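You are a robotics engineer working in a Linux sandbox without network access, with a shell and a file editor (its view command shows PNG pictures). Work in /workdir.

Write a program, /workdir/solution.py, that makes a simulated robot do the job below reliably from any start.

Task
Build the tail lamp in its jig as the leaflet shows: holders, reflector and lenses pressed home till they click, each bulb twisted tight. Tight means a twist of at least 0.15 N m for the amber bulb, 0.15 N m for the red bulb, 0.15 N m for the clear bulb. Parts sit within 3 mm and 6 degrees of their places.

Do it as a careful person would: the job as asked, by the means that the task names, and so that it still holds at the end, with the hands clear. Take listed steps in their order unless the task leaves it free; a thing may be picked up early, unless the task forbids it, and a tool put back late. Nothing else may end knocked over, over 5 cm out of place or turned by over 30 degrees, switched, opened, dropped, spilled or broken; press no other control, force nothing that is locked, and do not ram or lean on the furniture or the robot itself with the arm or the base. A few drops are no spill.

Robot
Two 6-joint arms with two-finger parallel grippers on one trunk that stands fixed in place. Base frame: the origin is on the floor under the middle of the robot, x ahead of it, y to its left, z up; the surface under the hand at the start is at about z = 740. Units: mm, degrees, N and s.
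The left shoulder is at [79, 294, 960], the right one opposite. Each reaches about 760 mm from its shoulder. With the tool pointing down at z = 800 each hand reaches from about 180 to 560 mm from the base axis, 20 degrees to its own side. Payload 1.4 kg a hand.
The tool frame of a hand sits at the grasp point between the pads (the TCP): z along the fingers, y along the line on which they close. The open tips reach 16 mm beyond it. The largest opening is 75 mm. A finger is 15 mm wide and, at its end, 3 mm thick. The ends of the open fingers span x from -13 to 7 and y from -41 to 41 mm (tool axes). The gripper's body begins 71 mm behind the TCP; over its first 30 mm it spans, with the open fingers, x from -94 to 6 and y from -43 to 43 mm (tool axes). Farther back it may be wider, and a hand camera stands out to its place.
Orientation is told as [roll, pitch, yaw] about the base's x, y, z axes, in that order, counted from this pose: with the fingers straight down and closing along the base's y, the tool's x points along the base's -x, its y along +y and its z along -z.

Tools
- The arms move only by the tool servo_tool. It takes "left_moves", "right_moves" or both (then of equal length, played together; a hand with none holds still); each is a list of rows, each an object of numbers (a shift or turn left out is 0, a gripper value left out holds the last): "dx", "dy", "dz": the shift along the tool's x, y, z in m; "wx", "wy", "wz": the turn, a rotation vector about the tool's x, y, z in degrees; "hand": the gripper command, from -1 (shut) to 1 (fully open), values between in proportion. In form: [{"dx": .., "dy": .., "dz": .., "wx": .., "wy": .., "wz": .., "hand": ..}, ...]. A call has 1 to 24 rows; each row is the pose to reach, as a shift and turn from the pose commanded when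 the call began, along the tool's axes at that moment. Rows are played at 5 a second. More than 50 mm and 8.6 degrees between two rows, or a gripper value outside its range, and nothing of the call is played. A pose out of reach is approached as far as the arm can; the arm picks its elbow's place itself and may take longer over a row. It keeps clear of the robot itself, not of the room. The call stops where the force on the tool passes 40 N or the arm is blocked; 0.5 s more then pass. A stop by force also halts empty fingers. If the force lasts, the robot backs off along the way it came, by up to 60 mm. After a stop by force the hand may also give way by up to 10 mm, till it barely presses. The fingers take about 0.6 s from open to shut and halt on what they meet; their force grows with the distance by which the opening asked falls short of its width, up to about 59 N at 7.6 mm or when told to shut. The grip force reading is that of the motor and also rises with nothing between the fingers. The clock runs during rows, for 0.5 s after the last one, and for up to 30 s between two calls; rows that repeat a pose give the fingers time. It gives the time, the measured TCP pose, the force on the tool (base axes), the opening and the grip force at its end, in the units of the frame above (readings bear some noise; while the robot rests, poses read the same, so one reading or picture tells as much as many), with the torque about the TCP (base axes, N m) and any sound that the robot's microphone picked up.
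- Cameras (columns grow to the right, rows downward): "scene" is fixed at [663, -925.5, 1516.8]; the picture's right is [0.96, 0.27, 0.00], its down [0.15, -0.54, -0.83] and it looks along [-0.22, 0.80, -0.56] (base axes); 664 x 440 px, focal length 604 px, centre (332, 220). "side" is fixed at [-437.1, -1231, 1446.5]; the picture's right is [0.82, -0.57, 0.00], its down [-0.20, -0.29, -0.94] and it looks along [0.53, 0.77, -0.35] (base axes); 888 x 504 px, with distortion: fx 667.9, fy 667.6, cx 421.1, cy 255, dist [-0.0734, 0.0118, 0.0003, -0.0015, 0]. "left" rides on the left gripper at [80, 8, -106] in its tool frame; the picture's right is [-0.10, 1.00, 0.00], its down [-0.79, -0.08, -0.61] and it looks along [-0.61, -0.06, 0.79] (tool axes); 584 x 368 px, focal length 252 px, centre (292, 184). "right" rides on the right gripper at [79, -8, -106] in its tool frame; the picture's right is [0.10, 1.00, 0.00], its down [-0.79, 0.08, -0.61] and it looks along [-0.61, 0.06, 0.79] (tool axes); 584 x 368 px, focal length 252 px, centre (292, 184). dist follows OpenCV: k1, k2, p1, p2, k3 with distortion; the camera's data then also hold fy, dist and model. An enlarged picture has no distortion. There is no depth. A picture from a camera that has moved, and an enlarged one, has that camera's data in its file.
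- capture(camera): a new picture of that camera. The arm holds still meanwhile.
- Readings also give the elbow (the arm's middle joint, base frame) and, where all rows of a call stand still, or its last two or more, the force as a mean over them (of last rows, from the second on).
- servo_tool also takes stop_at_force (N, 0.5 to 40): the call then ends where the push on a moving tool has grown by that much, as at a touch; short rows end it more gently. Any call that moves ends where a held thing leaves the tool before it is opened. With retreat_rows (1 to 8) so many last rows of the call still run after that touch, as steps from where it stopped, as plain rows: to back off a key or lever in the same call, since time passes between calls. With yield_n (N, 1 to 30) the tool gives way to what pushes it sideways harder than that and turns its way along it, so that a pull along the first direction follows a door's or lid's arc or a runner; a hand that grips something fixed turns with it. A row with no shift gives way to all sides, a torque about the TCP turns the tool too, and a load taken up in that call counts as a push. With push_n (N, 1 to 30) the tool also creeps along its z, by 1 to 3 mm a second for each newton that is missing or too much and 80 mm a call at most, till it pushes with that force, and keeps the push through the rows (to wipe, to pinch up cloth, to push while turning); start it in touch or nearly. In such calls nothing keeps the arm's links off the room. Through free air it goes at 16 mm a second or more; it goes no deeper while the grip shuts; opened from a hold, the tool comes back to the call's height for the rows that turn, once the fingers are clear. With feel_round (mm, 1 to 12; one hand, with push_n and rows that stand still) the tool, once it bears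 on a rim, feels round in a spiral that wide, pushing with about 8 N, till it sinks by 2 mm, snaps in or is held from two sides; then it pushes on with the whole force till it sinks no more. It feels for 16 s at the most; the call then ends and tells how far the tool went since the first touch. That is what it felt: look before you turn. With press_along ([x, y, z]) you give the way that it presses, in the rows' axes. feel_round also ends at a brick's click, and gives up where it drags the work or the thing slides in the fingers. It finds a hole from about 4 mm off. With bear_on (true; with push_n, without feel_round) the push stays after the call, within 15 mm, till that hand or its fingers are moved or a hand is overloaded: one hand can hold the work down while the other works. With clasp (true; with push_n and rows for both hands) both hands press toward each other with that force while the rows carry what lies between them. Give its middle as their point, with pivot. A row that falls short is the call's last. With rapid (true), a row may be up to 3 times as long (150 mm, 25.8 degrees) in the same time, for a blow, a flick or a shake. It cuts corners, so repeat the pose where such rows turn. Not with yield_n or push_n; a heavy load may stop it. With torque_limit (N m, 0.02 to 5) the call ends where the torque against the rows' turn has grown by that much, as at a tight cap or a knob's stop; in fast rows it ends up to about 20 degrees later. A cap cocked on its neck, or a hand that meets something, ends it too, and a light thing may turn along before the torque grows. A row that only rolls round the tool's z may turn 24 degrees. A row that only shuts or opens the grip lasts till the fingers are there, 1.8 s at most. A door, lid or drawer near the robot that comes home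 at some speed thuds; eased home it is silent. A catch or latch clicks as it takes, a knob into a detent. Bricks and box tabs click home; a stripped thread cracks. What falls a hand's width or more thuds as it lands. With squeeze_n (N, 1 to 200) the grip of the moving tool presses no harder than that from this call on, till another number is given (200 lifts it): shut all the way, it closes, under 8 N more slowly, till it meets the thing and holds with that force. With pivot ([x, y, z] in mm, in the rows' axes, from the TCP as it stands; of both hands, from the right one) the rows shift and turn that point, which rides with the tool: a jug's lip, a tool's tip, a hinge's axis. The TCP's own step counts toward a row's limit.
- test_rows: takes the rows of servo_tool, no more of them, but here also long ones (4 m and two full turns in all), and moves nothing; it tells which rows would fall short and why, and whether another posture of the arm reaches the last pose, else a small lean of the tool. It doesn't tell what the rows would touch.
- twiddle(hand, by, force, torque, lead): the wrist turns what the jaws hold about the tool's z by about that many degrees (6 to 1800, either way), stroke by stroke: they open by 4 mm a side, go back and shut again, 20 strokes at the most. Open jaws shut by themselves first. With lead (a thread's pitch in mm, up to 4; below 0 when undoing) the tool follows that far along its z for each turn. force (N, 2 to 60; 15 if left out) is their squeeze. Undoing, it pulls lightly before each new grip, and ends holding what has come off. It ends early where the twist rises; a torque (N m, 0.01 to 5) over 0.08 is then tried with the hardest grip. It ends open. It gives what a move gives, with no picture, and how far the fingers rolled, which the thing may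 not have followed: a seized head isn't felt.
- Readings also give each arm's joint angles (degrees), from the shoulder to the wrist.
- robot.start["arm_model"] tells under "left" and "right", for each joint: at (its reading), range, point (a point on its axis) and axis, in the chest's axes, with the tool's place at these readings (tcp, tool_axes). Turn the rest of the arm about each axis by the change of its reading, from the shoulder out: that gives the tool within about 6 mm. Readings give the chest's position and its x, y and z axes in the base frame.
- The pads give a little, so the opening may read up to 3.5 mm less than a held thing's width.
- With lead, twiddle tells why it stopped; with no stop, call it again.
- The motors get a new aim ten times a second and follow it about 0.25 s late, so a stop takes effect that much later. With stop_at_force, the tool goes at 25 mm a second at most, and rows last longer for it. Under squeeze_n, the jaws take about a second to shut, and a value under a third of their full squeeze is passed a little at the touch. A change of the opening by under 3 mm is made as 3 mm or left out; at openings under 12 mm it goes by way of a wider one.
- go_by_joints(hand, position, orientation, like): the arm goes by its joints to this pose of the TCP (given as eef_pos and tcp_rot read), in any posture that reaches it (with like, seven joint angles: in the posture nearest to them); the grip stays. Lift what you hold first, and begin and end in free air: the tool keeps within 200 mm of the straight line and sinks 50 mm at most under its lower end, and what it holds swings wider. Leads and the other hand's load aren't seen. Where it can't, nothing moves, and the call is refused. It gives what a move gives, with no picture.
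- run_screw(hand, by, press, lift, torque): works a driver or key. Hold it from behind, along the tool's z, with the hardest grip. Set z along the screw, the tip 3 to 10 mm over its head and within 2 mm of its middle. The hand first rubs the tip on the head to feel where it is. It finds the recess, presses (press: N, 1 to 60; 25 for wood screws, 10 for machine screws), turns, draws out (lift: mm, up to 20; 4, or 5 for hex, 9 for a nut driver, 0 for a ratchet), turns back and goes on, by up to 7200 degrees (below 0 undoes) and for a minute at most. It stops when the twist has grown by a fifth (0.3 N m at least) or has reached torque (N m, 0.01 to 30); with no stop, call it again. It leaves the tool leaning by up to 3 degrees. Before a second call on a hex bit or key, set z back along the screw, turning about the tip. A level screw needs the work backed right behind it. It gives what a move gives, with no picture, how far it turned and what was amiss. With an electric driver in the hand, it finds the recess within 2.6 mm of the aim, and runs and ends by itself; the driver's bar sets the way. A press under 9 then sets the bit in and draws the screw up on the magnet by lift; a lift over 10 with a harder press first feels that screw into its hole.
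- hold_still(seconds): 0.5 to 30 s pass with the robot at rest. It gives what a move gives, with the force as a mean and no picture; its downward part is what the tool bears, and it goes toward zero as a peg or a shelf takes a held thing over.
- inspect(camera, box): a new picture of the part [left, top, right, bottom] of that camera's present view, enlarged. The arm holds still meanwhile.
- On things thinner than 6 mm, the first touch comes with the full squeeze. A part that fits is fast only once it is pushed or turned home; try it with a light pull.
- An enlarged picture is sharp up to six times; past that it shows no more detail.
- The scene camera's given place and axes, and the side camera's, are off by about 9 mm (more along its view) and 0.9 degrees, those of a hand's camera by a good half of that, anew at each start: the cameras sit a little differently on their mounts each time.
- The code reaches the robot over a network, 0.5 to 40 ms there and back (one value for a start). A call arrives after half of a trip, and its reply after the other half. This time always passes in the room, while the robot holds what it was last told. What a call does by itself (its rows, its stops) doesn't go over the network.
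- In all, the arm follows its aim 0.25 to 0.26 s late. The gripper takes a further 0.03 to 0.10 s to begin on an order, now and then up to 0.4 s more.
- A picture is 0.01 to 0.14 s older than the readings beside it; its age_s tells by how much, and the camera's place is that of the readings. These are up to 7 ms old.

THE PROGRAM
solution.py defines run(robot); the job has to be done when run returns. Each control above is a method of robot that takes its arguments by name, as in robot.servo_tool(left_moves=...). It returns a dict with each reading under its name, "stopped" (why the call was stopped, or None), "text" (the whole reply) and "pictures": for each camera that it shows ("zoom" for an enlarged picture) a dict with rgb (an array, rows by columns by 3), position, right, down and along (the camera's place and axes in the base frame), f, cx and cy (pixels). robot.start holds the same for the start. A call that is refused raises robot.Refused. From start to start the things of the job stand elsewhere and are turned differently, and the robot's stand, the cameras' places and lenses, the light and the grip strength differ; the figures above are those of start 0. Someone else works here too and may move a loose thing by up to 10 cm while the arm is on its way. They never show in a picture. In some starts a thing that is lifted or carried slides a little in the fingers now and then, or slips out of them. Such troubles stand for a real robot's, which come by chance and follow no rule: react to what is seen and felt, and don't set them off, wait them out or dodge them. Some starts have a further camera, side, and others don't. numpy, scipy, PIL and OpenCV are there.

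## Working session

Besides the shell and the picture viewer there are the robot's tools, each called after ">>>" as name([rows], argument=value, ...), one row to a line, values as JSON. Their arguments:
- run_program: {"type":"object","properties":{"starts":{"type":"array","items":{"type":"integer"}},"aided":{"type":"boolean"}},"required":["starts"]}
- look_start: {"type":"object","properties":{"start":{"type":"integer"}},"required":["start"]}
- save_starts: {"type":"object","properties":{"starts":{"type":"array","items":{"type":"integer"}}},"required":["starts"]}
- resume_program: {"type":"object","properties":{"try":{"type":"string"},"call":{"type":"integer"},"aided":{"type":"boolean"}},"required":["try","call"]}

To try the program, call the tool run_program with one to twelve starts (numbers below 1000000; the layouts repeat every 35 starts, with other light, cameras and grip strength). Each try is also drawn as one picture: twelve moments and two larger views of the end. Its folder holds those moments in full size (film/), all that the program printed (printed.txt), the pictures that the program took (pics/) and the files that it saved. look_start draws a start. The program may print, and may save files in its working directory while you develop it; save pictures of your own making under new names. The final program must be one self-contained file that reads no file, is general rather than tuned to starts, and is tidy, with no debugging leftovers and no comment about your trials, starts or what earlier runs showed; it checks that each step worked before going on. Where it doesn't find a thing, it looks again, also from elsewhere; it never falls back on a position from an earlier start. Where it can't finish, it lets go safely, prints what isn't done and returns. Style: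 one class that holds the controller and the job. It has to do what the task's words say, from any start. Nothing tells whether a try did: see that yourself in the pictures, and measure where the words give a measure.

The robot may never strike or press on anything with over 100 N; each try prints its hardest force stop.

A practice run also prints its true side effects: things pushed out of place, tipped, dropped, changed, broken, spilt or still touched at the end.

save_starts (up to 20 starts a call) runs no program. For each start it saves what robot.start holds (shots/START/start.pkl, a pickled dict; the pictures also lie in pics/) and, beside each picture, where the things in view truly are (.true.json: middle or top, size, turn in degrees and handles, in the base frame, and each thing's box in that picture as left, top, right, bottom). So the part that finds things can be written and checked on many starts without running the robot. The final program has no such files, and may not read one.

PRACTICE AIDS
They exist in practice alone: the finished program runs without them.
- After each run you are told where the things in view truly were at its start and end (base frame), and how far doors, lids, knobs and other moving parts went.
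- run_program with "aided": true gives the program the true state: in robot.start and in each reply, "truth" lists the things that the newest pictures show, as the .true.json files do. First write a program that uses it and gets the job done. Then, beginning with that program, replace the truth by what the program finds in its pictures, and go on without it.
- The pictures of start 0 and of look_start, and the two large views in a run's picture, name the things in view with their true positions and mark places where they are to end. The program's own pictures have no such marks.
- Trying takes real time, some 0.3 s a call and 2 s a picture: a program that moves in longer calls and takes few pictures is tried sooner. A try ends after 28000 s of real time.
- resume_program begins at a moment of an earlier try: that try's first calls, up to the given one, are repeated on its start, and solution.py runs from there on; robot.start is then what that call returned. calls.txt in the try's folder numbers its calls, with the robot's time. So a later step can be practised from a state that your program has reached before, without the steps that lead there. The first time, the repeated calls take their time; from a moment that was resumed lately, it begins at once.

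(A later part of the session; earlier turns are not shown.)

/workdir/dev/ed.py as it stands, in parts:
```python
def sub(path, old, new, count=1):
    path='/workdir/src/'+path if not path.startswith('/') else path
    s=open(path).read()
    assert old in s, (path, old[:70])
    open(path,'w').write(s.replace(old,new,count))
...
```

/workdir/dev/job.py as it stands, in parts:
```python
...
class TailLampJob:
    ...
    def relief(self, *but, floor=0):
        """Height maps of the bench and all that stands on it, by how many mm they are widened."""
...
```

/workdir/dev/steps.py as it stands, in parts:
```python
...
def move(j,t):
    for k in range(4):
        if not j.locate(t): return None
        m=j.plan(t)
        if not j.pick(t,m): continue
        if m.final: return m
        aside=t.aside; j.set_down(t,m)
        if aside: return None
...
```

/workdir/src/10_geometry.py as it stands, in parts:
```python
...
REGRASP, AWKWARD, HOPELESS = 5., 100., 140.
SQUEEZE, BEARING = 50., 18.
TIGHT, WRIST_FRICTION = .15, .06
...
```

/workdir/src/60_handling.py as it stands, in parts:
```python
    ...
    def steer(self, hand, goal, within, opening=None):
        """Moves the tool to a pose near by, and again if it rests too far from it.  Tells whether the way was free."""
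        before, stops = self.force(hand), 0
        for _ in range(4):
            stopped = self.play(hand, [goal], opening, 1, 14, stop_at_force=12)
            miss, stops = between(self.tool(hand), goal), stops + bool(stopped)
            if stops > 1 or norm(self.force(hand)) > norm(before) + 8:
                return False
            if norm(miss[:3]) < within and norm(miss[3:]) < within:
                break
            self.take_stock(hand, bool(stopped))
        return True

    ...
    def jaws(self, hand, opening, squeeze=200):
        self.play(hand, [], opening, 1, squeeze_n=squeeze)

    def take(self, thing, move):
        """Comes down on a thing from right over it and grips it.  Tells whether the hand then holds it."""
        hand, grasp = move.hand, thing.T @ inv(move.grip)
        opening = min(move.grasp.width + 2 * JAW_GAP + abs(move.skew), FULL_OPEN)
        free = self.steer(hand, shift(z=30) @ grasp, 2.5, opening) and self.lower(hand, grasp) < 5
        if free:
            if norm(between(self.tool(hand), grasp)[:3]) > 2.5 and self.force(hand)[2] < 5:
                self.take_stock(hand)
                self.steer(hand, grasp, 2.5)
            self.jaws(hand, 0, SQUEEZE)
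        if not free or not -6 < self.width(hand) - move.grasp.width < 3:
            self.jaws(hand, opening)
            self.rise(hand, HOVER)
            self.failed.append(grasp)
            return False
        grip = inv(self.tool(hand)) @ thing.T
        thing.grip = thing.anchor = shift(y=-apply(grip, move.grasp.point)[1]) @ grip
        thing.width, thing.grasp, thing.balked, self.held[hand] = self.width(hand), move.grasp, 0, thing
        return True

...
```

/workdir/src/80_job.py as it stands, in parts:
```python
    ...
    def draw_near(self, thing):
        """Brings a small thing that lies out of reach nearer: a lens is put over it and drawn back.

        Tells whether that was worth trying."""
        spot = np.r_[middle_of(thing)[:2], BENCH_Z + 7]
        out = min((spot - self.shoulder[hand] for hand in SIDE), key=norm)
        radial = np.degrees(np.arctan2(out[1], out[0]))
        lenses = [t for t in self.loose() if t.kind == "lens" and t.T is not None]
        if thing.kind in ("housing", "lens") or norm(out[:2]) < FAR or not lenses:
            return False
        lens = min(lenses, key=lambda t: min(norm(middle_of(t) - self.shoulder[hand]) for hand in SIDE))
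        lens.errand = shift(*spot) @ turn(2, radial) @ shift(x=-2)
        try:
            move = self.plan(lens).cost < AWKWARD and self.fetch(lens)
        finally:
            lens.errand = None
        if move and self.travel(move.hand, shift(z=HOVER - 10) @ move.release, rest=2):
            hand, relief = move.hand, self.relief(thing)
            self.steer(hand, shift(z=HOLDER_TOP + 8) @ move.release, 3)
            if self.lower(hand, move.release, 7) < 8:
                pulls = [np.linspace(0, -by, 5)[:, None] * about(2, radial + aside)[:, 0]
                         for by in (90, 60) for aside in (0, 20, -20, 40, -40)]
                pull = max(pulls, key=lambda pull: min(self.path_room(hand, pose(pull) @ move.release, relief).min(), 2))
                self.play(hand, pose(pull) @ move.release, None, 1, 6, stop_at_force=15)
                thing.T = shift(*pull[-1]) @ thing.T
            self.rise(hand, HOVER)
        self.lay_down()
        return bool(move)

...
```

View /workdir/runs/060_start2117/film.png

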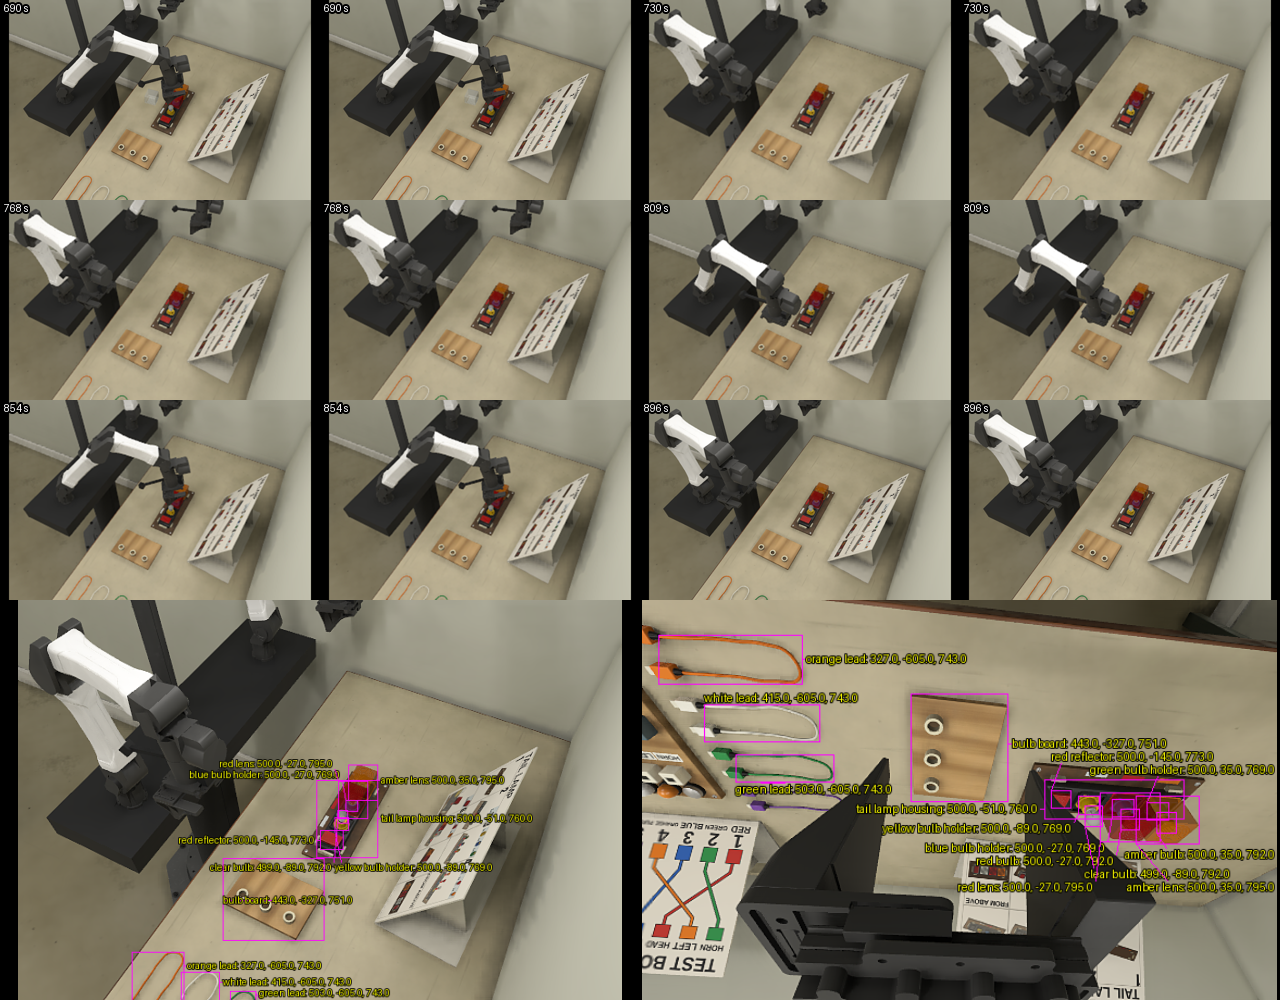

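```bash
cd /workdir/dev; sed -n 262,292p ../src/10_geometry.py; python3 - <<'E'
from ed import sub
sub('10_geometry.py','SQUEEZE, BEARING = 50., 18.','SQUEEZE, LIGHT_SQUEEZE, BEARING = 50., 16., 18.')
sub('60_handling.py','''        """Comes down on a thing from right over it and grips it.  Tells whether the hand then holds it."""
''','''        """Comes down on a thing from right over it and grips it, a lens lightly.  Tells whether the hand holds it."""
''')
sub('60_handling.py','''            self.jaws(hand, 0, SQUEEZE)
''','''            self.jaws(hand, 0, LIGHT_SQUEEZE if thing.kind == "lens" else SQUEEZE)
''')
sub('70_seating.py','''            return False
        offsets = np.vstack''','''            return False
        if thing.kind == "lens":
            self.jaws(hand, 0, SQUEEZE)
        offsets = np.vstack''')
sub('80_job.py','''            hand, relief = move.hand, self.relief(thing)
''','''            hand, relief = move.hand, self.relief(thing)
            self.jaws(hand, 0, SQUEEZE)
''')
E
python3 build.py; cp full.py ../solution.py; cat full.py; cat sm.sh
```

```text
# ---------------------------------------------------------------- the arms

SIDE = {"left": 1, "right": -1}
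DOWN = np.diag([-1., 1, -1])
UPPER_ARM, FOREARM, WRIST_DROP, WRIST_TO_TCP = 264., np.array([245., 0, 60]), 74., np.array([44., 0, 166.3])
STRAIGHT = np.degrees(np.arctan2(FOREARM[2], FOREARM[0]))
JOINT_LOW = np.array([-100., -60, 24, -88, 2, -118])
JOINT_HIGH = np.array([100., 118, 160, 88, 178, 118])
STIFFNESS, FLEX = np.array([6.5, 6.5, 6.5, .35, .33, .3]), .14
JOINT_SPREAD, MOUNT_SPREAD = (.6, .6, 1.2, 3, 2.5, 3), (3.5, 3.5, 7, .5, .5, .5)
JOINT_PLAY = (.15, .15, .2, .7, .7, .7)
FULL_OPEN, JAW_GAP, PAD = 75., 5.5, np.array([-1.5, 0, 8])
HOVER, FAR, TOO_FAR = 60., 660., 800.
REGRASP, AWKWARD, HOPELESS = 5., 100., 140.
SQUEEZE, BEARING = 50., 18.
TIGHT, WRIST_FRICTION = .15, .06
SLAB_FRONT, SLAB_TOP = 161., -99.
CELL, MAP_CORNER, MAP_CELLS = 2., np.array([0., -800.]), (520, 800)


def chart(points):
    """A map of the bench on which the hull of some points is marked."""
    area = np.zeros(MAP_CELLS, np.uint8)
    fill(area, ((points[:, :2] - MAP_CORNER) / CELL)[:, ::-1] - .5)
    return area


def under(values, points):
    """The values of a map of the bench under some points."""
import sys
sys.path.insert(0,'/workdir/dev')
from harness import *
def run(robot):
    Dev(robot).run()
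    r=robot.capture(camera='scene')
    say('END',' '.join(f"{t['name'].replace(' bulb holder','H').replace(' ','')}:{t.get('tilt')}" for t in r.get('truth') or [] if any(k in t['name'] for k in ('holder','lens','reflector','housing')) or t['name'].endswith('bulb')))
#!/bin/bash
# trouble summary of runs
for d in /workdir/runs/$1*; do echo "== $(basename $d) $(tail -n1 $d/printed.txt | cut -c1-80)"; python3 - $d <<'PY'
import sys,re
L=open(sys.argv[1]+'/log.txt').read().splitlines(); n=0; out=[]
for l in L:
    if l.startswith(' lineup'): n+=1
    if l.startswith('= insert'):
        if n>2: out.append(f"{l[2:].split(' ->')[0]} x{n}")
        n=0
    m=re.search(r'cost([\d.]+)',l)
    if l.startswith('= ') and re.search('-> False',l) and 'left_standing' not in l or 'SLID' in l or 'lineup None' in l or 'sight_seated' in l and 'None' in l: out.append(re.sub(r' t\d+$','',l.strip('= ')).replace(' -> False','!').replace(' -> None','!'))
    elif l.startswith(' plan') and float(m[1])>25: out.append(' '.join(l.split()[:6]))
    elif "pop" in l: out.append("POP "+l.split()[0])
    elif l.startswith("= feel_in") or l.startswith("= push_home"): out.append(l[2:].split(" t")[0].replace(" ->",""))
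    elif 'thud' in l: out.append('THUD '+l.split()[0])
    elif re.search('passed 40|blocked|left the tool|slip',l): out.append('STOP '+l.split()[0])
    elif 'Traceback' in l or 'Error' in l: out.append(l[:100])
o=[]
for x in out:
    if not o or o[-1]!=x: o.append(x)
print('; '.join(o[:28]),'...' if len(o)>28 else '')
PY
done
```

>>> run_program(starts=[2118,2119,2120,2121,2122,2123,2124,2125,2126], aided=true)

```text
start 2118: the program ran to its end; ended at 733 s after 547 calls; force stops 0; side effects: none; picture: runs/064_start2118/film.png
truly, at the start (base frame, mm): tail lamp housing middle [247.0, 259.0, 752.0], turned 89.0 degrees; green bulb holder middle [400.0, -234.0, 756.0], turned 0.0 degrees; blue bulb holder middle [266.0, -25.0, 755.0], turned -7.0 degrees; yellow bulb holder middle [407.0, -36.0, 756.0], turned 146.0 degrees; amber bulb middle [499.0, -34.0, 751.0], turned -85.0 degrees; red bulb middle [457.0, -262.0, 751.0], turned -175.0 degrees; clear bulb middle [553.0, -81.0, 751.0], turned 37.0 degrees; red reflector middle [333.0, 101.0, 747.0], turned 101.0 degrees; amber lens middle [577.0, 247.0, 768.0], turned -165.0 degrees; red lens middle [445.0, 376.0, 768.0], turned 141.0 degrees; clear lens middle [341.0, 268.0, 768.0], turned 127.0 degrees; orange lead middle [277.0, -405.0, 743.0]; white lead middle [365.0, -405.0, 743.0]; orange plug middle [298.0, -503.0, 747.0], turned -180.0 degrees; orange plug middle [256.0, -503.0, 747.0], turned -180.0 degrees; white plug middle [344.0, -503.0, 747.0], turned -180.0 degrees
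truly, at the end (base frame, mm): tail lamp housing middle [450.0, 150.0, 760.0], turned -90.0 degrees; green bulb holder middle [449.0, 236.0, 769.0], turned 163.0 degrees; blue bulb holder middle [450.0, 174.0, 769.0], turned -24.0 degrees; yellow bulb holder middle [450.0, 112.0, 769.0], turned 29.0 degrees; amber bulb middle [449.0, 236.0, 792.0], turned 128.0 degrees; red bulb middle [449.0, 174.0, 792.0], turned 130.0 degrees; clear bulb middle [449.0, 112.0, 792.0], turned 82.0 degrees; red reflector middle [450.0, 56.0, 773.0], turned 90.0 degrees; amber lens middle [449.0, 236.0, 795.0], turned -1.0 degrees; red lens middle [450.0, 174.0, 795.0], turned 0.0 degrees; clear lens middle [450.0, 112.0, 795.0], turned 91.0 degrees; orange lead middle [277.0, -405.0, 743.0]; white lead middle [365.0, -405.0, 743.0]; orange plug middle [256.0, -503.0, 747.0], turned -180.0 degrees; orange plug middle [298.0, -503.0, 747.0], turned -180.0 degrees; white plug middle [344.0, -503.0, 747.0], turned -180.0 degrees
The tail lamp is built.

start 2119: the program ran to its end; ended at 716 s after 540 calls; force stops 0; side effects: none; picture: runs/064_start2119/film.png
truly, at the start (base frame, mm): tail lamp housing middle [302.0, -5.0, 752.0], turned 94.0 degrees; green bulb holder middle [470.0, -315.0, 755.0], turned -97.0 degrees; blue bulb holder middle [535.0, -231.0, 755.0], turned -107.0 degrees; yellow bulb holder middle [335.0, -218.0, 765.0], turned 136.0 degrees; amber bulb middle [385.0, -320.0, 751.0], turned 70.0 degrees; red bulb middle [438.0, -2.0, 759.0], turned -95.0 degrees; clear bulb middle [226.0, -52.0, 751.0], turned 138.0 degrees; red reflector middle [248.0, -168.0, 747.0], turned 170.0 degrees; amber lens middle [339.0, 294.0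, 768.0], turned 117.0 degrees; red lens middle [631.0, 349.0, 768.0], turned -67.0 degrees; clear lens middle [512.0, 387.0, 768.0], turned 2.0 degrees; bulb board middle [391.0, -218.0, 751.0], turned -89.0 degrees; orange lead middle [277.0, -505.0, 743.0]; white lead middle [365.0, -505.0, 743.0]
truly, at the end (base frame, mm): tail lamp housing middle [450.0, 50.0, 760.0], turned -90.0 degrees; green bulb holder middle [450.0, 136.0, 769.0], turned -12.0 degrees; blue bulb holder middle [450.0, 74.0, 769.0], turned -125.0 degrees; yellow bulb holder middle [450.0, 12.0, 769.0], turned 163.0 degrees; amber bulb middle [450.0, 135.0, 793.0], turned 84.0 degrees; red bulb middle [450.0, 74.0, 792.0], turned 128.0 degrees; clear bulb middle [450.0, 12.0, 792.0], turned 98.0 degrees; red reflector middle [450.0, -44.0, 773.0], turned 91.0 degrees; amber lens middle [450.0, 136.0, 795.0], turned 0.0 degrees; red lens middle [450.0, 74.0, 795.0], turned -179.0 degrees; clear lens middle [450.0, 12.0, 795.0], turned -90.0 degrees; bulb board middle [391.0, -218.0, 751.0], turned -89.0 degrees; orange lead middle [277.0, -505.0, 743.0]; white lead middle [365.0, -505.0, 743.0]; green lead middle [453.0, -505.0, 743.0]; orange plug middle [256.0, -603.0, 747.0], turned -180.0 degrees
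The tail lamp is built.

start 2120: the program ran to its end; ended at 690 s after 529 calls; force stops 0; side effects: none; picture: runs/064_start2120/film.png
truly, at the start (base frame, mm): tail lamp housing middle [294.0, 130.0, 752.0], turned -98.0 degrees; green bulb holder middle [626.0, -281.0, 755.0], turned 76.0 degrees; blue bulb holder middle [505.0, -327.0, 755.0], turned -133.0 degrees; yellow bulb holder middle [404.0, -395.0, 755.0], turned -135.0 degrees; amber bulb middle [440.0, -8.0, 759.0], turned 40.0 degrees; red bulb middle [354.0, -66.0, 751.0], turned 89.0 degrees; clear bulb middle [487.0, 10.0, 759.0], turned -65.0 degrees; red reflector middle [253.0, -69.0, 747.0], turned 92.0 degrees; amber lens middle [379.0, 378.0, 768.0], turned -76.0 degrees; red lens middle [609.0, 311.0, 768.0], turned 15.0 degrees; clear lens middle [536.0, 420.0, 768.0], turned -61.0 degrees; orange lead middle [277.0, -505.0, 743.0]; white lead middle [366.0, -505.0, 743.0]; orange plug middle [298.0, -603.0, 747.0], turned -180.0 degrees; green lead middle [454.0, -505.0, 743.0]; orange plug middle [256.0, -603.0, 747.0], turned -180.0 degrees
truly, at the end (base frame, mm): tail lamp housing middle [450.0, 50.0, 760.0], turned -90.0 degrees; green bulb holder middle [449.0, 136.0, 769.0], turned 110.0 degrees; blue bulb holder middle [450.0, 74.0, 769.0], turned -123.0 degrees; yellow bulb holder middle [450.0, 12.0, 769.0], turned 131.0 degrees; amber bulb middle [449.0, 136.0, 792.0], turned -13.0 degrees; red bulb middle [449.0, 74.0, 792.0], turned 83.0 degrees; clear bulb middle [450.0, 12.0, 792.0], turned 80.0 degrees; red reflector middle [450.0, -44.0, 773.0], turned 90.0 degrees; amber lens middle [449.0, 136.0, 795.0], turned -180.0 degrees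; red lens middle [450.0, 74.0, 795.0], turned -89.0 degrees; clear lens middle [450.0, 12.0, 795.0], turned -89.0 degrees; bulb board middle [399.0, -225.0, 751.0], turned -90.0 degrees; orange lead middle [277.0, -505.0, 743.0]; white lead middle [366.0, -505.0, 743.0]; green lead middle [454.0, -505.0, 743.0]; orange plug middle [256.0, -603.0, 747.0], turned -180.0 degrees
The tail lamp is built.

start 2121: the program ran to its end; ended at 821 s after 593 calls; force stops 0; side effects: none; picture: runs/064_start2121/film.png
truly, at the start (base frame, mm): tail lamp housing middle [373.0, 367.0, 752.0], turned 59.0 degrees; green bulb holder middle [629.0, -224.0, 755.0], turned 106.0 degrees; blue bulb holder middle [378.0, -190.0, 765.0], turned -99.0 degrees; yellow bulb holder middle [526.0, 147.0, 763.0], turned -72.0 degrees; amber bulb middle [455.0, -245.0, 761.0], turned -86.0 degrees; red bulb middle [618.0, -50.0, 751.0], turned -58.0 degrees; clear bulb middle [329.0, -212.0, 755.0], turned 173.0 degrees; red reflector middle [376.0, -24.0, 747.0], turned -27.0 degrees; amber lens middle [538.0, 307.0, 768.0], turned -52.0 degrees; red lens middle [576.0, 458.0, 768.0], turned 180.0 degrees; clear lens middle [615.0, 160.0, 768.0], turned -91.0 degrees; orange lead middle [327.0, -455.0, 743.0]; orange plug middle [306.0, -553.0, 747.0], turned -180.0 degrees; orange plug middle [348.0, -553.0, 747.0], turned 180.0 degrees; white lead middle [415.0, -455.0, 743.0]; white plug middle [394.0, -553.0, 747.0], turned -180.0 degrees
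truly, at the end (base frame, mm): tail lamp housing middle [500.0, 99.0, 760.0], turned -90.0 degrees; green bulb holder middle [499.0, 185.0, 769.0], turned 149.0 degrees; blue bulb holder middle [500.0, 123.0, 769.0], turned -99.0 degrees; yellow bulb holder middle [500.0, 61.0, 769.0], turned 126.0 degrees; amber bulb middle [499.0, 185.0, 792.0], turned 91.0 degrees; red bulb middle [500.0, 123.0, 792.0], turned -121.0 degrees; clear bulb middle [500.0, 61.0, 792.0], turned 106.0 degrees; red reflector middle [500.0, 5.0, 773.0], turned -89.0 degrees; amber lens middle [499.0, 185.0, 795.0], turned 180.0 degrees; red lens middle [500.0, 123.0, 795.0], turned 90.0 degrees; clear lens middle [500.0, 61.0, 795.0], turned 180.0 degrees; orange lead middle [327.0, -455.0, 743.0]; bulb board middle [436.0, -232.0, 751.0], turned -100.0 degrees; white lead middle [415.0, -455.0, 743.0]; orange plug middle [306.0, -553.0, 747.0], turned -180.0 degrees; orange plug middle [348.0, -553.0, 747.0], turned 180.0 degrees
The tail lamp is built.

start 2122: the program ran to its end; ended at 681 s after 513 calls; force stops 0; side effects: none; picture: runs/064_start2122/film.png
truly, at the start (base frame, mm): tail lamp housing middle [299.0, 272.0, 752.0], turned 88.0 degrees; green bulb holder middle [458.0, 185.0, 763.0], turned -180.0 degrees; blue bulb holder middle [404.0, -68.0, 755.0], turned -98.0 degrees; yellow bulb holder middle [358.0, -358.0, 755.0], turned -133.0 degrees; amber bulb middle [525.0, 30.0, 751.0], turned 9.0 degrees; red bulb middle [459.0, -105.0, 751.0], turned 146.0 degrees; clear bulb middle [531.0, -226.0, 751.0], turned 90.0 degrees; red reflector middle [324.0, -20.0, 747.0], turned -25.0 degrees; amber lens middle [566.0, 364.0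, 768.0], turned -113.0 degrees; red lens middle [570.0, 223.0, 768.0], turned -144.0 degrees; clear lens middle [408.0, 393.0, 768.0], turned -163.0 degrees; orange lead middle [277.0, -455.0, 743.0]; white lead middle [365.0, -455.0, 743.0]; orange plug middle [298.0, -553.0, 747.0], turned 180.0 degrees; orange plug middle [256.0, -553.0, 747.0], turned -180.0 degrees; white plug middle [344.0, -553.0, 747.0], turned -180.0 degrees
truly, at the end (base frame, mm): tail lamp housing middle [450.0, 100.0, 760.0], turned -90.0 degrees; green bulb holder middle [450.0, 186.0, 769.0], turned -116.0 degrees; blue bulb holder middle [450.0, 124.0, 769.0], turned 109.0 degrees; yellow bulb holder middle [450.0, 62.0, 769.0], turned 81.0 degrees; amber bulb middle [450.0, 185.0, 792.0], turned -27.0 degrees; red bulb middle [450.0, 124.0, 792.0], turned 81.0 degrees; clear bulb middle [450.0, 61.0, 792.0], turned 127.0 degrees; red reflector middle [450.0, 6.0, 773.0], turned -90.0 degrees; amber lens middle [450.0, 186.0, 795.0], turned -180.0 degrees; red lens middle [450.0, 124.0, 795.0], turned -180.0 degrees; clear lens middle [450.0, 62.0, 795.0], turned 91.0 degrees; orange lead middle [277.0, -455.0, 743.0]; white lead middle [365.0, -455.0, 743.0]; bulb board middle [345.0, -181.0, 751.0], turned -97.0 degrees; orange plug middle [256.0, -553.0, 747.0], turned -180.0 degrees; orange plug middle [298.0, -553.0, 747.0], turned 180.0 degrees
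The tail lamp is built.

start 2123: the program ran to its end; ended at 876 s after 646 calls; force stops 0; side effects: none; picture: runs/064_start2123/film.png
truly, at the start (base frame, mm): tail lamp housing middle [385.0, -64.0, 752.0], turned -91.0 degrees; green bulb holder middle [662.0, -77.0, 755.0], turned 58.0 degrees; blue bulb holder middle [400.0, -336.0, 765.0], turned -2.0 degrees; yellow bulb holder middle [342.0, -335.0, 755.0], turned 91.0 degrees; amber bulb middle [640.0, -277.0, 751.0], turned 81.0 degrees; red bulb middle [475.0, -416.0, 751.0], turned 85.0 degrees; clear bulb middle [464.0, -53.0, 751.0], turned -148.0 degrees; red reflector middle [632.0, -204.0, 747.0], turned -117.0 degrees; amber lens middle [429.0, 330.0, 768.0], turned -104.0 degrees; red lens middle [584.0, 214.0, 768.0], turned -94.0 degrees; clear lens middle [444.0, 144.0, 768.0], turned 105.0 degrees; orange lead middle [377.0, -555.0, 743.0]; orange plug middle [356.0, -653.0, 747.0], turned -180.0 degrees; orange plug middle [398.0, -653.0, 747.0], turned 180.0 degrees; white lead middle [465.0, -555.0, 743.0]; white plug middle [444.0, -653.0, 747.0], turned -180.0 degrees
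truly, at the end (base frame, mm): tail lamp housing middle [549.0, 0.0, 760.0], turned -90.0 degrees; green bulb holder middle [549.0, 85.0, 770.0], turned 34.0 degrees; blue bulb holder middle [549.0, 24.0, 769.0], turned -1.0 degrees; yellow bulb holder middle [549.0, -38.0, 769.0], turned 133.0 degrees; amber bulb middle [549.0, 83.0, 793.0], turned 126.0 degrees; red bulb middle [549.0, 23.0, 793.0], turned 66.0 degrees; clear bulb middle [549.0, -38.0, 792.0], turned 78.0 degrees; red reflector middle [550.0, -94.0, 773.0], turned -90.0 degrees; amber lens middle [549.0, 86.0, 795.0], turned 0.0 degrees; red lens middle [549.0, 24.0, 795.0], turned -180.0 degrees; clear lens middle [549.0, -38.0, 795.0], turned 179.0 degrees; bulb board middle [484.0, -284.0, 751.0], turned -93.0 degrees; orange lead middle [377.0, -555.0, 743.0]; white lead middle [465.0, -555.0, 743.0]; orange plug middle [356.0, -653.0, 747.0], turned -180.0 degrees; orange plug middle [398.0, -653.0, 747.0], turned 180.0 degrees
The tail lamp is built.

start 2124: the program ran to its end; ended at 802 s after 583 calls; force stops 0; side effects: none; picture: runs/064_start2124/film.png
truly, at the start (base frame, mm): tail lamp housing middle [359.0, 177.0, 752.0], turned -86.0 degrees; green bulb holder middle [362.0, -53.0, 755.0], turned -74.0 degrees; blue bulb holder middle [455.0, 153.0, 755.0], turned 95.0 degrees; yellow bulb holder middle [466.0, -15.0, 755.0], turned -136.0 degrees; amber bulb middle [623.0, -214.0, 751.0], turned 88.0 degrees; red bulb middle [686.0, -102.0, 751.0], turned -3.0 degrees; clear bulb middle [464.0, -155.0, 761.0], turned -121.0 degrees; red reflector middle [358.0, -148.0, 747.0], turned 95.0 degrees; amber lens middle [615.0, 487.0, 768.0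], turned 15.0 degrees; red lens middle [500.0, 450.0, 768.0], turned -52.0 degrees; clear lens middle [390.0, 379.0, 768.0], turned 82.0 degrees; orange lead middle [377.0, -405.0, 743.0]; orange plug middle [356.0, -503.0, 747.0], turned -180.0 degrees; orange plug middle [398.0, -503.0, 747.0], turned -180.0 degrees; white lead middle [465.0, -405.0, 743.0]; white plug middle [444.0, -503.0, 747.0], turned -180.0 degrees
truly, at the end (base frame, mm): tail lamp housing middle [550.0, 150.0, 760.0], turned -90.0 degrees; green bulb holder middle [550.0, 236.0, 769.0], turned -96.0 degrees; blue bulb holder middle [550.0, 174.0, 769.0], turned -111.0 degrees; yellow bulb holder middle [550.0, 112.0, 769.0], turned 20.0 degrees; amber bulb middle [550.0, 236.0, 792.0], turned 92.0 degrees; red bulb middle [550.0, 174.0, 792.0], turned -142.0 degrees; clear bulb middle [550.0, 112.0, 792.0], turned 98.0 degrees; red reflector middle [550.0, 56.0, 773.0], turned 90.0 degrees; amber lens middle [550.0, 236.0, 795.0], turned -90.0 degrees; red lens middle [550.0, 174.0, 795.0], turned 0.0 degrees; clear lens middle [550.0, 112.0, 795.0], turned -180.0 degrees; orange lead middle [377.0, -405.0, 743.0]; orange plug middle [356.0, -503.0, 747.0], turned -180.0 degrees; orange plug middle [398.0, -503.0, 747.0], turned -180.0 degrees; white lead middle [465.0, -405.0, 743.0]; white plug middle [444.0, -503.0, 747.0], turned -180.0 degrees
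The tail lamp is built.

start 2125: the program ran to its end; ended at 614 s after 459 calls; force stops 0; side effects: none; picture: runs/064_start2125/film.png
truly, at the start (base frame, mm): tail lamp housing middle [306.0, -26.0, 752.0], turned -88.0 degrees; green bulb holder middle [503.0, -343.0, 765.0], turned -55.0 degrees; blue bulb holder middle [598.0, -23.0, 755.0], turned -95.0 degrees; yellow bulb holder middle [645.0, -117.0, 755.0], turned -148.0 degrees; amber bulb middle [518.0, 6.0, 759.0], turned -59.0 degrees; red bulb middle [420.0, -421.0, 751.0], turned 82.0 degrees; clear bulb middle [485.0, -416.0, 751.0], turned 65.0 degrees; red reflector middle [609.0, -184.0, 747.0], turned -29.0 degrees; amber lens middle [633.0, 235.0, 768.0], turned -139.0 degrees; red lens middle [440.0, 208.0, 768.0], turned 180.0 degrees; clear lens middle [322.0, 148.0, 768.0], turned 119.0 degrees; bulb board middle [433.0, -276.0, 751.0], turned -102.0 degrees
truly, at the end (base frame, mm): tail lamp housing middle [500.0, -50.0, 760.0], turned -90.0 degrees; green bulb holder middle [500.0, 36.0, 769.0], turned -39.0 degrees; blue bulb holder middle [500.0, -26.0, 769.0], turned -160.0 degrees; yellow bulb holder middle [500.0, -88.0, 769.0], turned 128.0 degrees; amber bulb middle [500.0, 36.0, 792.0], turned 94.0 degrees; red bulb middle [500.0, -26.0, 792.0], turned 84.0 degrees; clear bulb middle [500.0, -87.0, 792.0], turned -177.0 degrees; red reflector middle [500.0, -144.0, 773.0], turned 90.0 degrees; amber lens middle [500.0, 36.0, 795.0], turned -180.0 degrees; red lens middle [500.0, -26.0, 795.0], turned 90.0 degrees; clear lens middle [500.0, -88.0, 795.0], turned 90.0 degrees; bulb board middle [433.0, -276.0, 751.0], turned -102.0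 degrees; orange lead middle [327.0, -605.0, 743.0]; white lead middle [415.0, -605.0, 743.0]; green lead middle [503.0, -605.0, 743.0]
The tail lamp is built.

start 2126: the program ran to its end; ended at 670 s after 501 calls; force stops 0; side effects: none; picture: runs/064_start2126/film.png
truly, at the start (base frame, mm): tail lamp housing middle [298.0, 226.0, 752.0], turned -88.0 degrees; green bulb holder middle [261.0, -126.0, 755.0], turned 98.0 degrees; blue bulb holder middle [447.0, 64.0, 763.0], turned -119.0 degrees; yellow bulb holder middle [556.0, -145.0, 755.0], turned -141.0 degrees; amber bulb middle [573.0, 68.0, 751.0], turned 129.0 degrees; red bulb middle [255.0, -68.0, 751.0], turned -66.0 degrees; clear bulb middle [365.0, 172.0, 751.0], turned 104.0 degrees; red reflector middle [300.0, 9.0, 747.0], turned -87.0 degrees; amber lens middle [563.0, 184.0, 768.0], turned 93.0 degrees; red lens middle [486.0, 368.0, 768.0], turned -171.0 degrees; clear lens middle [393.0, 369.0, 768.0], turned -126.0 degrees; orange lead middle [277.0, -405.0, 743.0]; white lead middle [365.0, -405.0, 743.0]; orange plug middle [298.0, -503.0, 747.0], turned 180.0 degrees; white plug middle [344.0, -503.0, 747.0], turned -180.0 degrees; orange plug middle [256.0, -503.0, 747.0], turned -180.0 degrees
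truly, at the end (base frame, mm): tail lamp housing middle [450.0, 150.0, 760.0], turned -90.0 degrees; green bulb holder middle [450.0, 236.0, 769.0], turned -34.0 degrees; blue bulb holder middle [450.0, 174.0, 769.0], turned 176.0 degrees; yellow bulb holder middle [450.0, 112.0, 769.0], turned -174.0 degrees; amber bulb middle [450.0, 236.0, 792.0], turned 109.0 degrees; red bulb middle [450.0, 174.0, 792.0], turned 62.0 degrees; clear bulb middle [450.0, 112.0, 792.0], turned -110.0 degrees; red reflector middle [450.0, 56.0, 773.0], turned -90.0 degrees; amber lens middle [450.0, 236.0, 795.0], turned -90.0 degrees; red lens middle [450.0, 174.0, 795.0], turned 0.0 degrees; clear lens middle [450.0, 112.0, 795.0], turned 90.0 degrees; orange lead middle [277.0, -405.0, 743.0]; white lead middle [365.0, -405.0, 743.0]; orange plug middle [256.0, -503.0, 747.0], turned -180.0 degrees; orange plug middle [298.0, -503.0, 747.0], turned 180.0 degrees; white plug middle [344.0, -503.0, 747.0], turned -180.0 degrees
The tail lamp is built.
```

```bash
cd /workdir; dev/sm.sh 064; grep -h END runs/064*/log.txt; grep -A14 "pick amber lens -> True" runs/064_start2118/log.txt | cut -c1-170
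```

```text
== 064_start2118 The tail lamp is built.
insert reflector x7 
== 064_start2119 The tail lamp is built.
STOP #388; pick amber lens! #388; STOP #398; pick amber lens! #398; STOP #413; insert amber lens! #413; install amber lens! #413 
== 064_start2120 The tail lamp is built.
insert green holder x3; pick reflector! #399; insert reflector x3 
== 064_start2121 The tail lamp is built.
plan amber bulb right lean84 cost38.5; SLID amber bulb [ 0.9  1.5 -1.1  1.6  1.2 15.1] #216; caught ! #243; insert amber bulb! #245; install amber bulb! #245; caught ! #280; insert amber bulb! #282; install amber bulb! #282; plan red bulb right lean-114 cost31.6; SLID clear lens [-0.7  1.2  1.1  1.4 -2.4  0.7] #567; insert clear lens x3 
== 064_start2122 The tail lamp is built.
plan amber bulb left lean0 cost37.2; plan red bulb right lean0 cost26.8 
== 064_start2123 The tail lamp is built.
insert housing x4; caught ! #244; insert amber bulb! #246; install amber bulb! #246; SLID clear bulb [-5.5 -0.8  3.6 -0.2  5.3  0.3] #434; insert clear bulb x3; pick reflector! #487; SLID amber lens [  1.3   0.4 -20.1   0.9   3.3   0.4] #537; insert red lens x5 
== 064_start2124 The tail lamp is built.
plan red bulb right lean-126 cost61.4; plan red bulb right lean0 cost56.8; plan clear bulb right lean-96 cost28.5; plan clear bulb right lean-96 cost25.1; SLID clear bulb [-3.8 -0.1 -1.5  1.   0.5  9.4] #341; caught ! #368; insert clear bulb! #370; install clear bulb! #370; insert reflector x4; insert amber lens x3; pick red lens! #515 
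== 064_start2125 The tail lamp is built.
 
== 064_start2126 The tail lamp is built.
insert reflector x5 
END taillamphousing:0 greenH:0 blueH:0 yellowH:0 amberbulb:0 redbulb:0 clearbulb:0 redreflector:0 amberlens:0 redlens:0 clearlens:0
END taillamphousing:0 greenH:1 blueH:0 yellowH:0 amberbulb:1 redbulb:0 clearbulb:0 redreflector:0 amberlens:0 redlens:0 clearlens:0
END taillamphousing:0 greenH:0 blueH:0 yellowH:0 amberbulb:0 redbulb:0 clearbulb:0 redreflector:0 amberlens:0 redlens:0 clearlens:0
END taillamphousing:0 greenH:0 blueH:0 yellowH:0 amberbulb:0 redbulb:0 clearbulb:0 redreflector:0 amberlens:0 redlens:0 clearlens:0
END taillamphousing:0 greenH:0 blueH:0 yellowH:0 amberbulb:0 redbulb:0 clearbulb:0 redreflector:0 amberlens:0 redlens:0 clearlens:0
END taillamphousing:0 greenH:4 blueH:1 yellowH:0 amberbulb:4 redbulb:1 clearbulb:0 redreflector:0 amberlens:0 redlens:0 clearlens:0
END taillamphousing:0 greenH:0 blueH:1 yellowH:0 amberbulb:0 redbulb:1 clearbulb:0 redreflector:0 amberlens:0 redlens:0 clearlens:0
END taillamphousing:0 greenH:0 blueH:0 yellowH:0 amberbulb:0 redbulb:0 clearbulb:0 redreflector:0 amberlens:0 redlens:0 clearlens:0
END taillamphousing:0 greenH:0 blueH:0 yellowH:0 amberbulb:0 redbulb:0 clearbulb:0 redreflector:0 amberlens:0 redlens:0 clearlens:0
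= pick amber lens -> True #463 t624
  #465 t630 l24  at[423.7 227.6 902.2] F[ 2.1  0.3 -0.9] M0.04 w55.6 g12 
  #466 t635 l24  at[385.6 248.3 907.3] F[ 1.5 -0.3 -0.9] M0.02 w55.6 g12 
  #467 t639 l15  at[446.6 236.5 882.7] F[-1.3  0.6 -0.3] M0.03 w55.6 g12 
  #468 t640 l1 sque50.0 at[446.9 236.3 882.2] F[-2.7  0.  -0.8] M-0.02 w54.9 g50 
 refit amber lens q0.76 found0.92 col0.83 n201 d[-0.2  0.4  1.7] rot[ 0.4 -0.2  0. ] #469 true[448.0, 233.0, 868.0] tilt1 mine[446.4 236.5 866.7]
 refit jig q0.41 found0.80 col0.51 n456 d[-0.3  1.5  0.8] rot[-0.2 -0.3 -0. ] #469 
 lineup amber lens est[-0.2 -1.7 72.3] tilt1 err[ 0.6  1.3 -1.9] ttilt1 #469
  #470 t641 l2 stop12 at[447.6 238.  883.1] F[ 1.  -0.6 -0.5] M0.0 w54.9 g50 
  #471 t645 l6 stop12 at[447.6 237.9 823.8] F[-0.5  0.1  0.5] M-0.02 w54.9 g50 
 refit amber lens q0.67 found0.91 col0.74 n199 d[-0.2 -0.2  1.1] rot[-0.9 -0.2  0. ] #472 true[448.0, 236.0, 810.0] tilt0 mine[447.6 237.8 807.6]
 refit jig q0.34 found0.74 col0.47 n465 d[0.9 0.2 0.1] rot[-0.  -0.5 -0.1] #472 
 lineup amber lens est[-0.2  0.4 14.3] tilt1 err[ 0.6  0.4 -1.9] ttilt0 #472
  #473 t646 l2 stop12 at[448.1 237.6 818.1] F[ 1.5 -0.9 -0.5] M-0.01 w54.9 g50 
  #474 t647 l4 stop10 at[447.2 239.2 808.8] F[ 0.1 -0.9  9.1] M0.03 w54.9 g50 
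```

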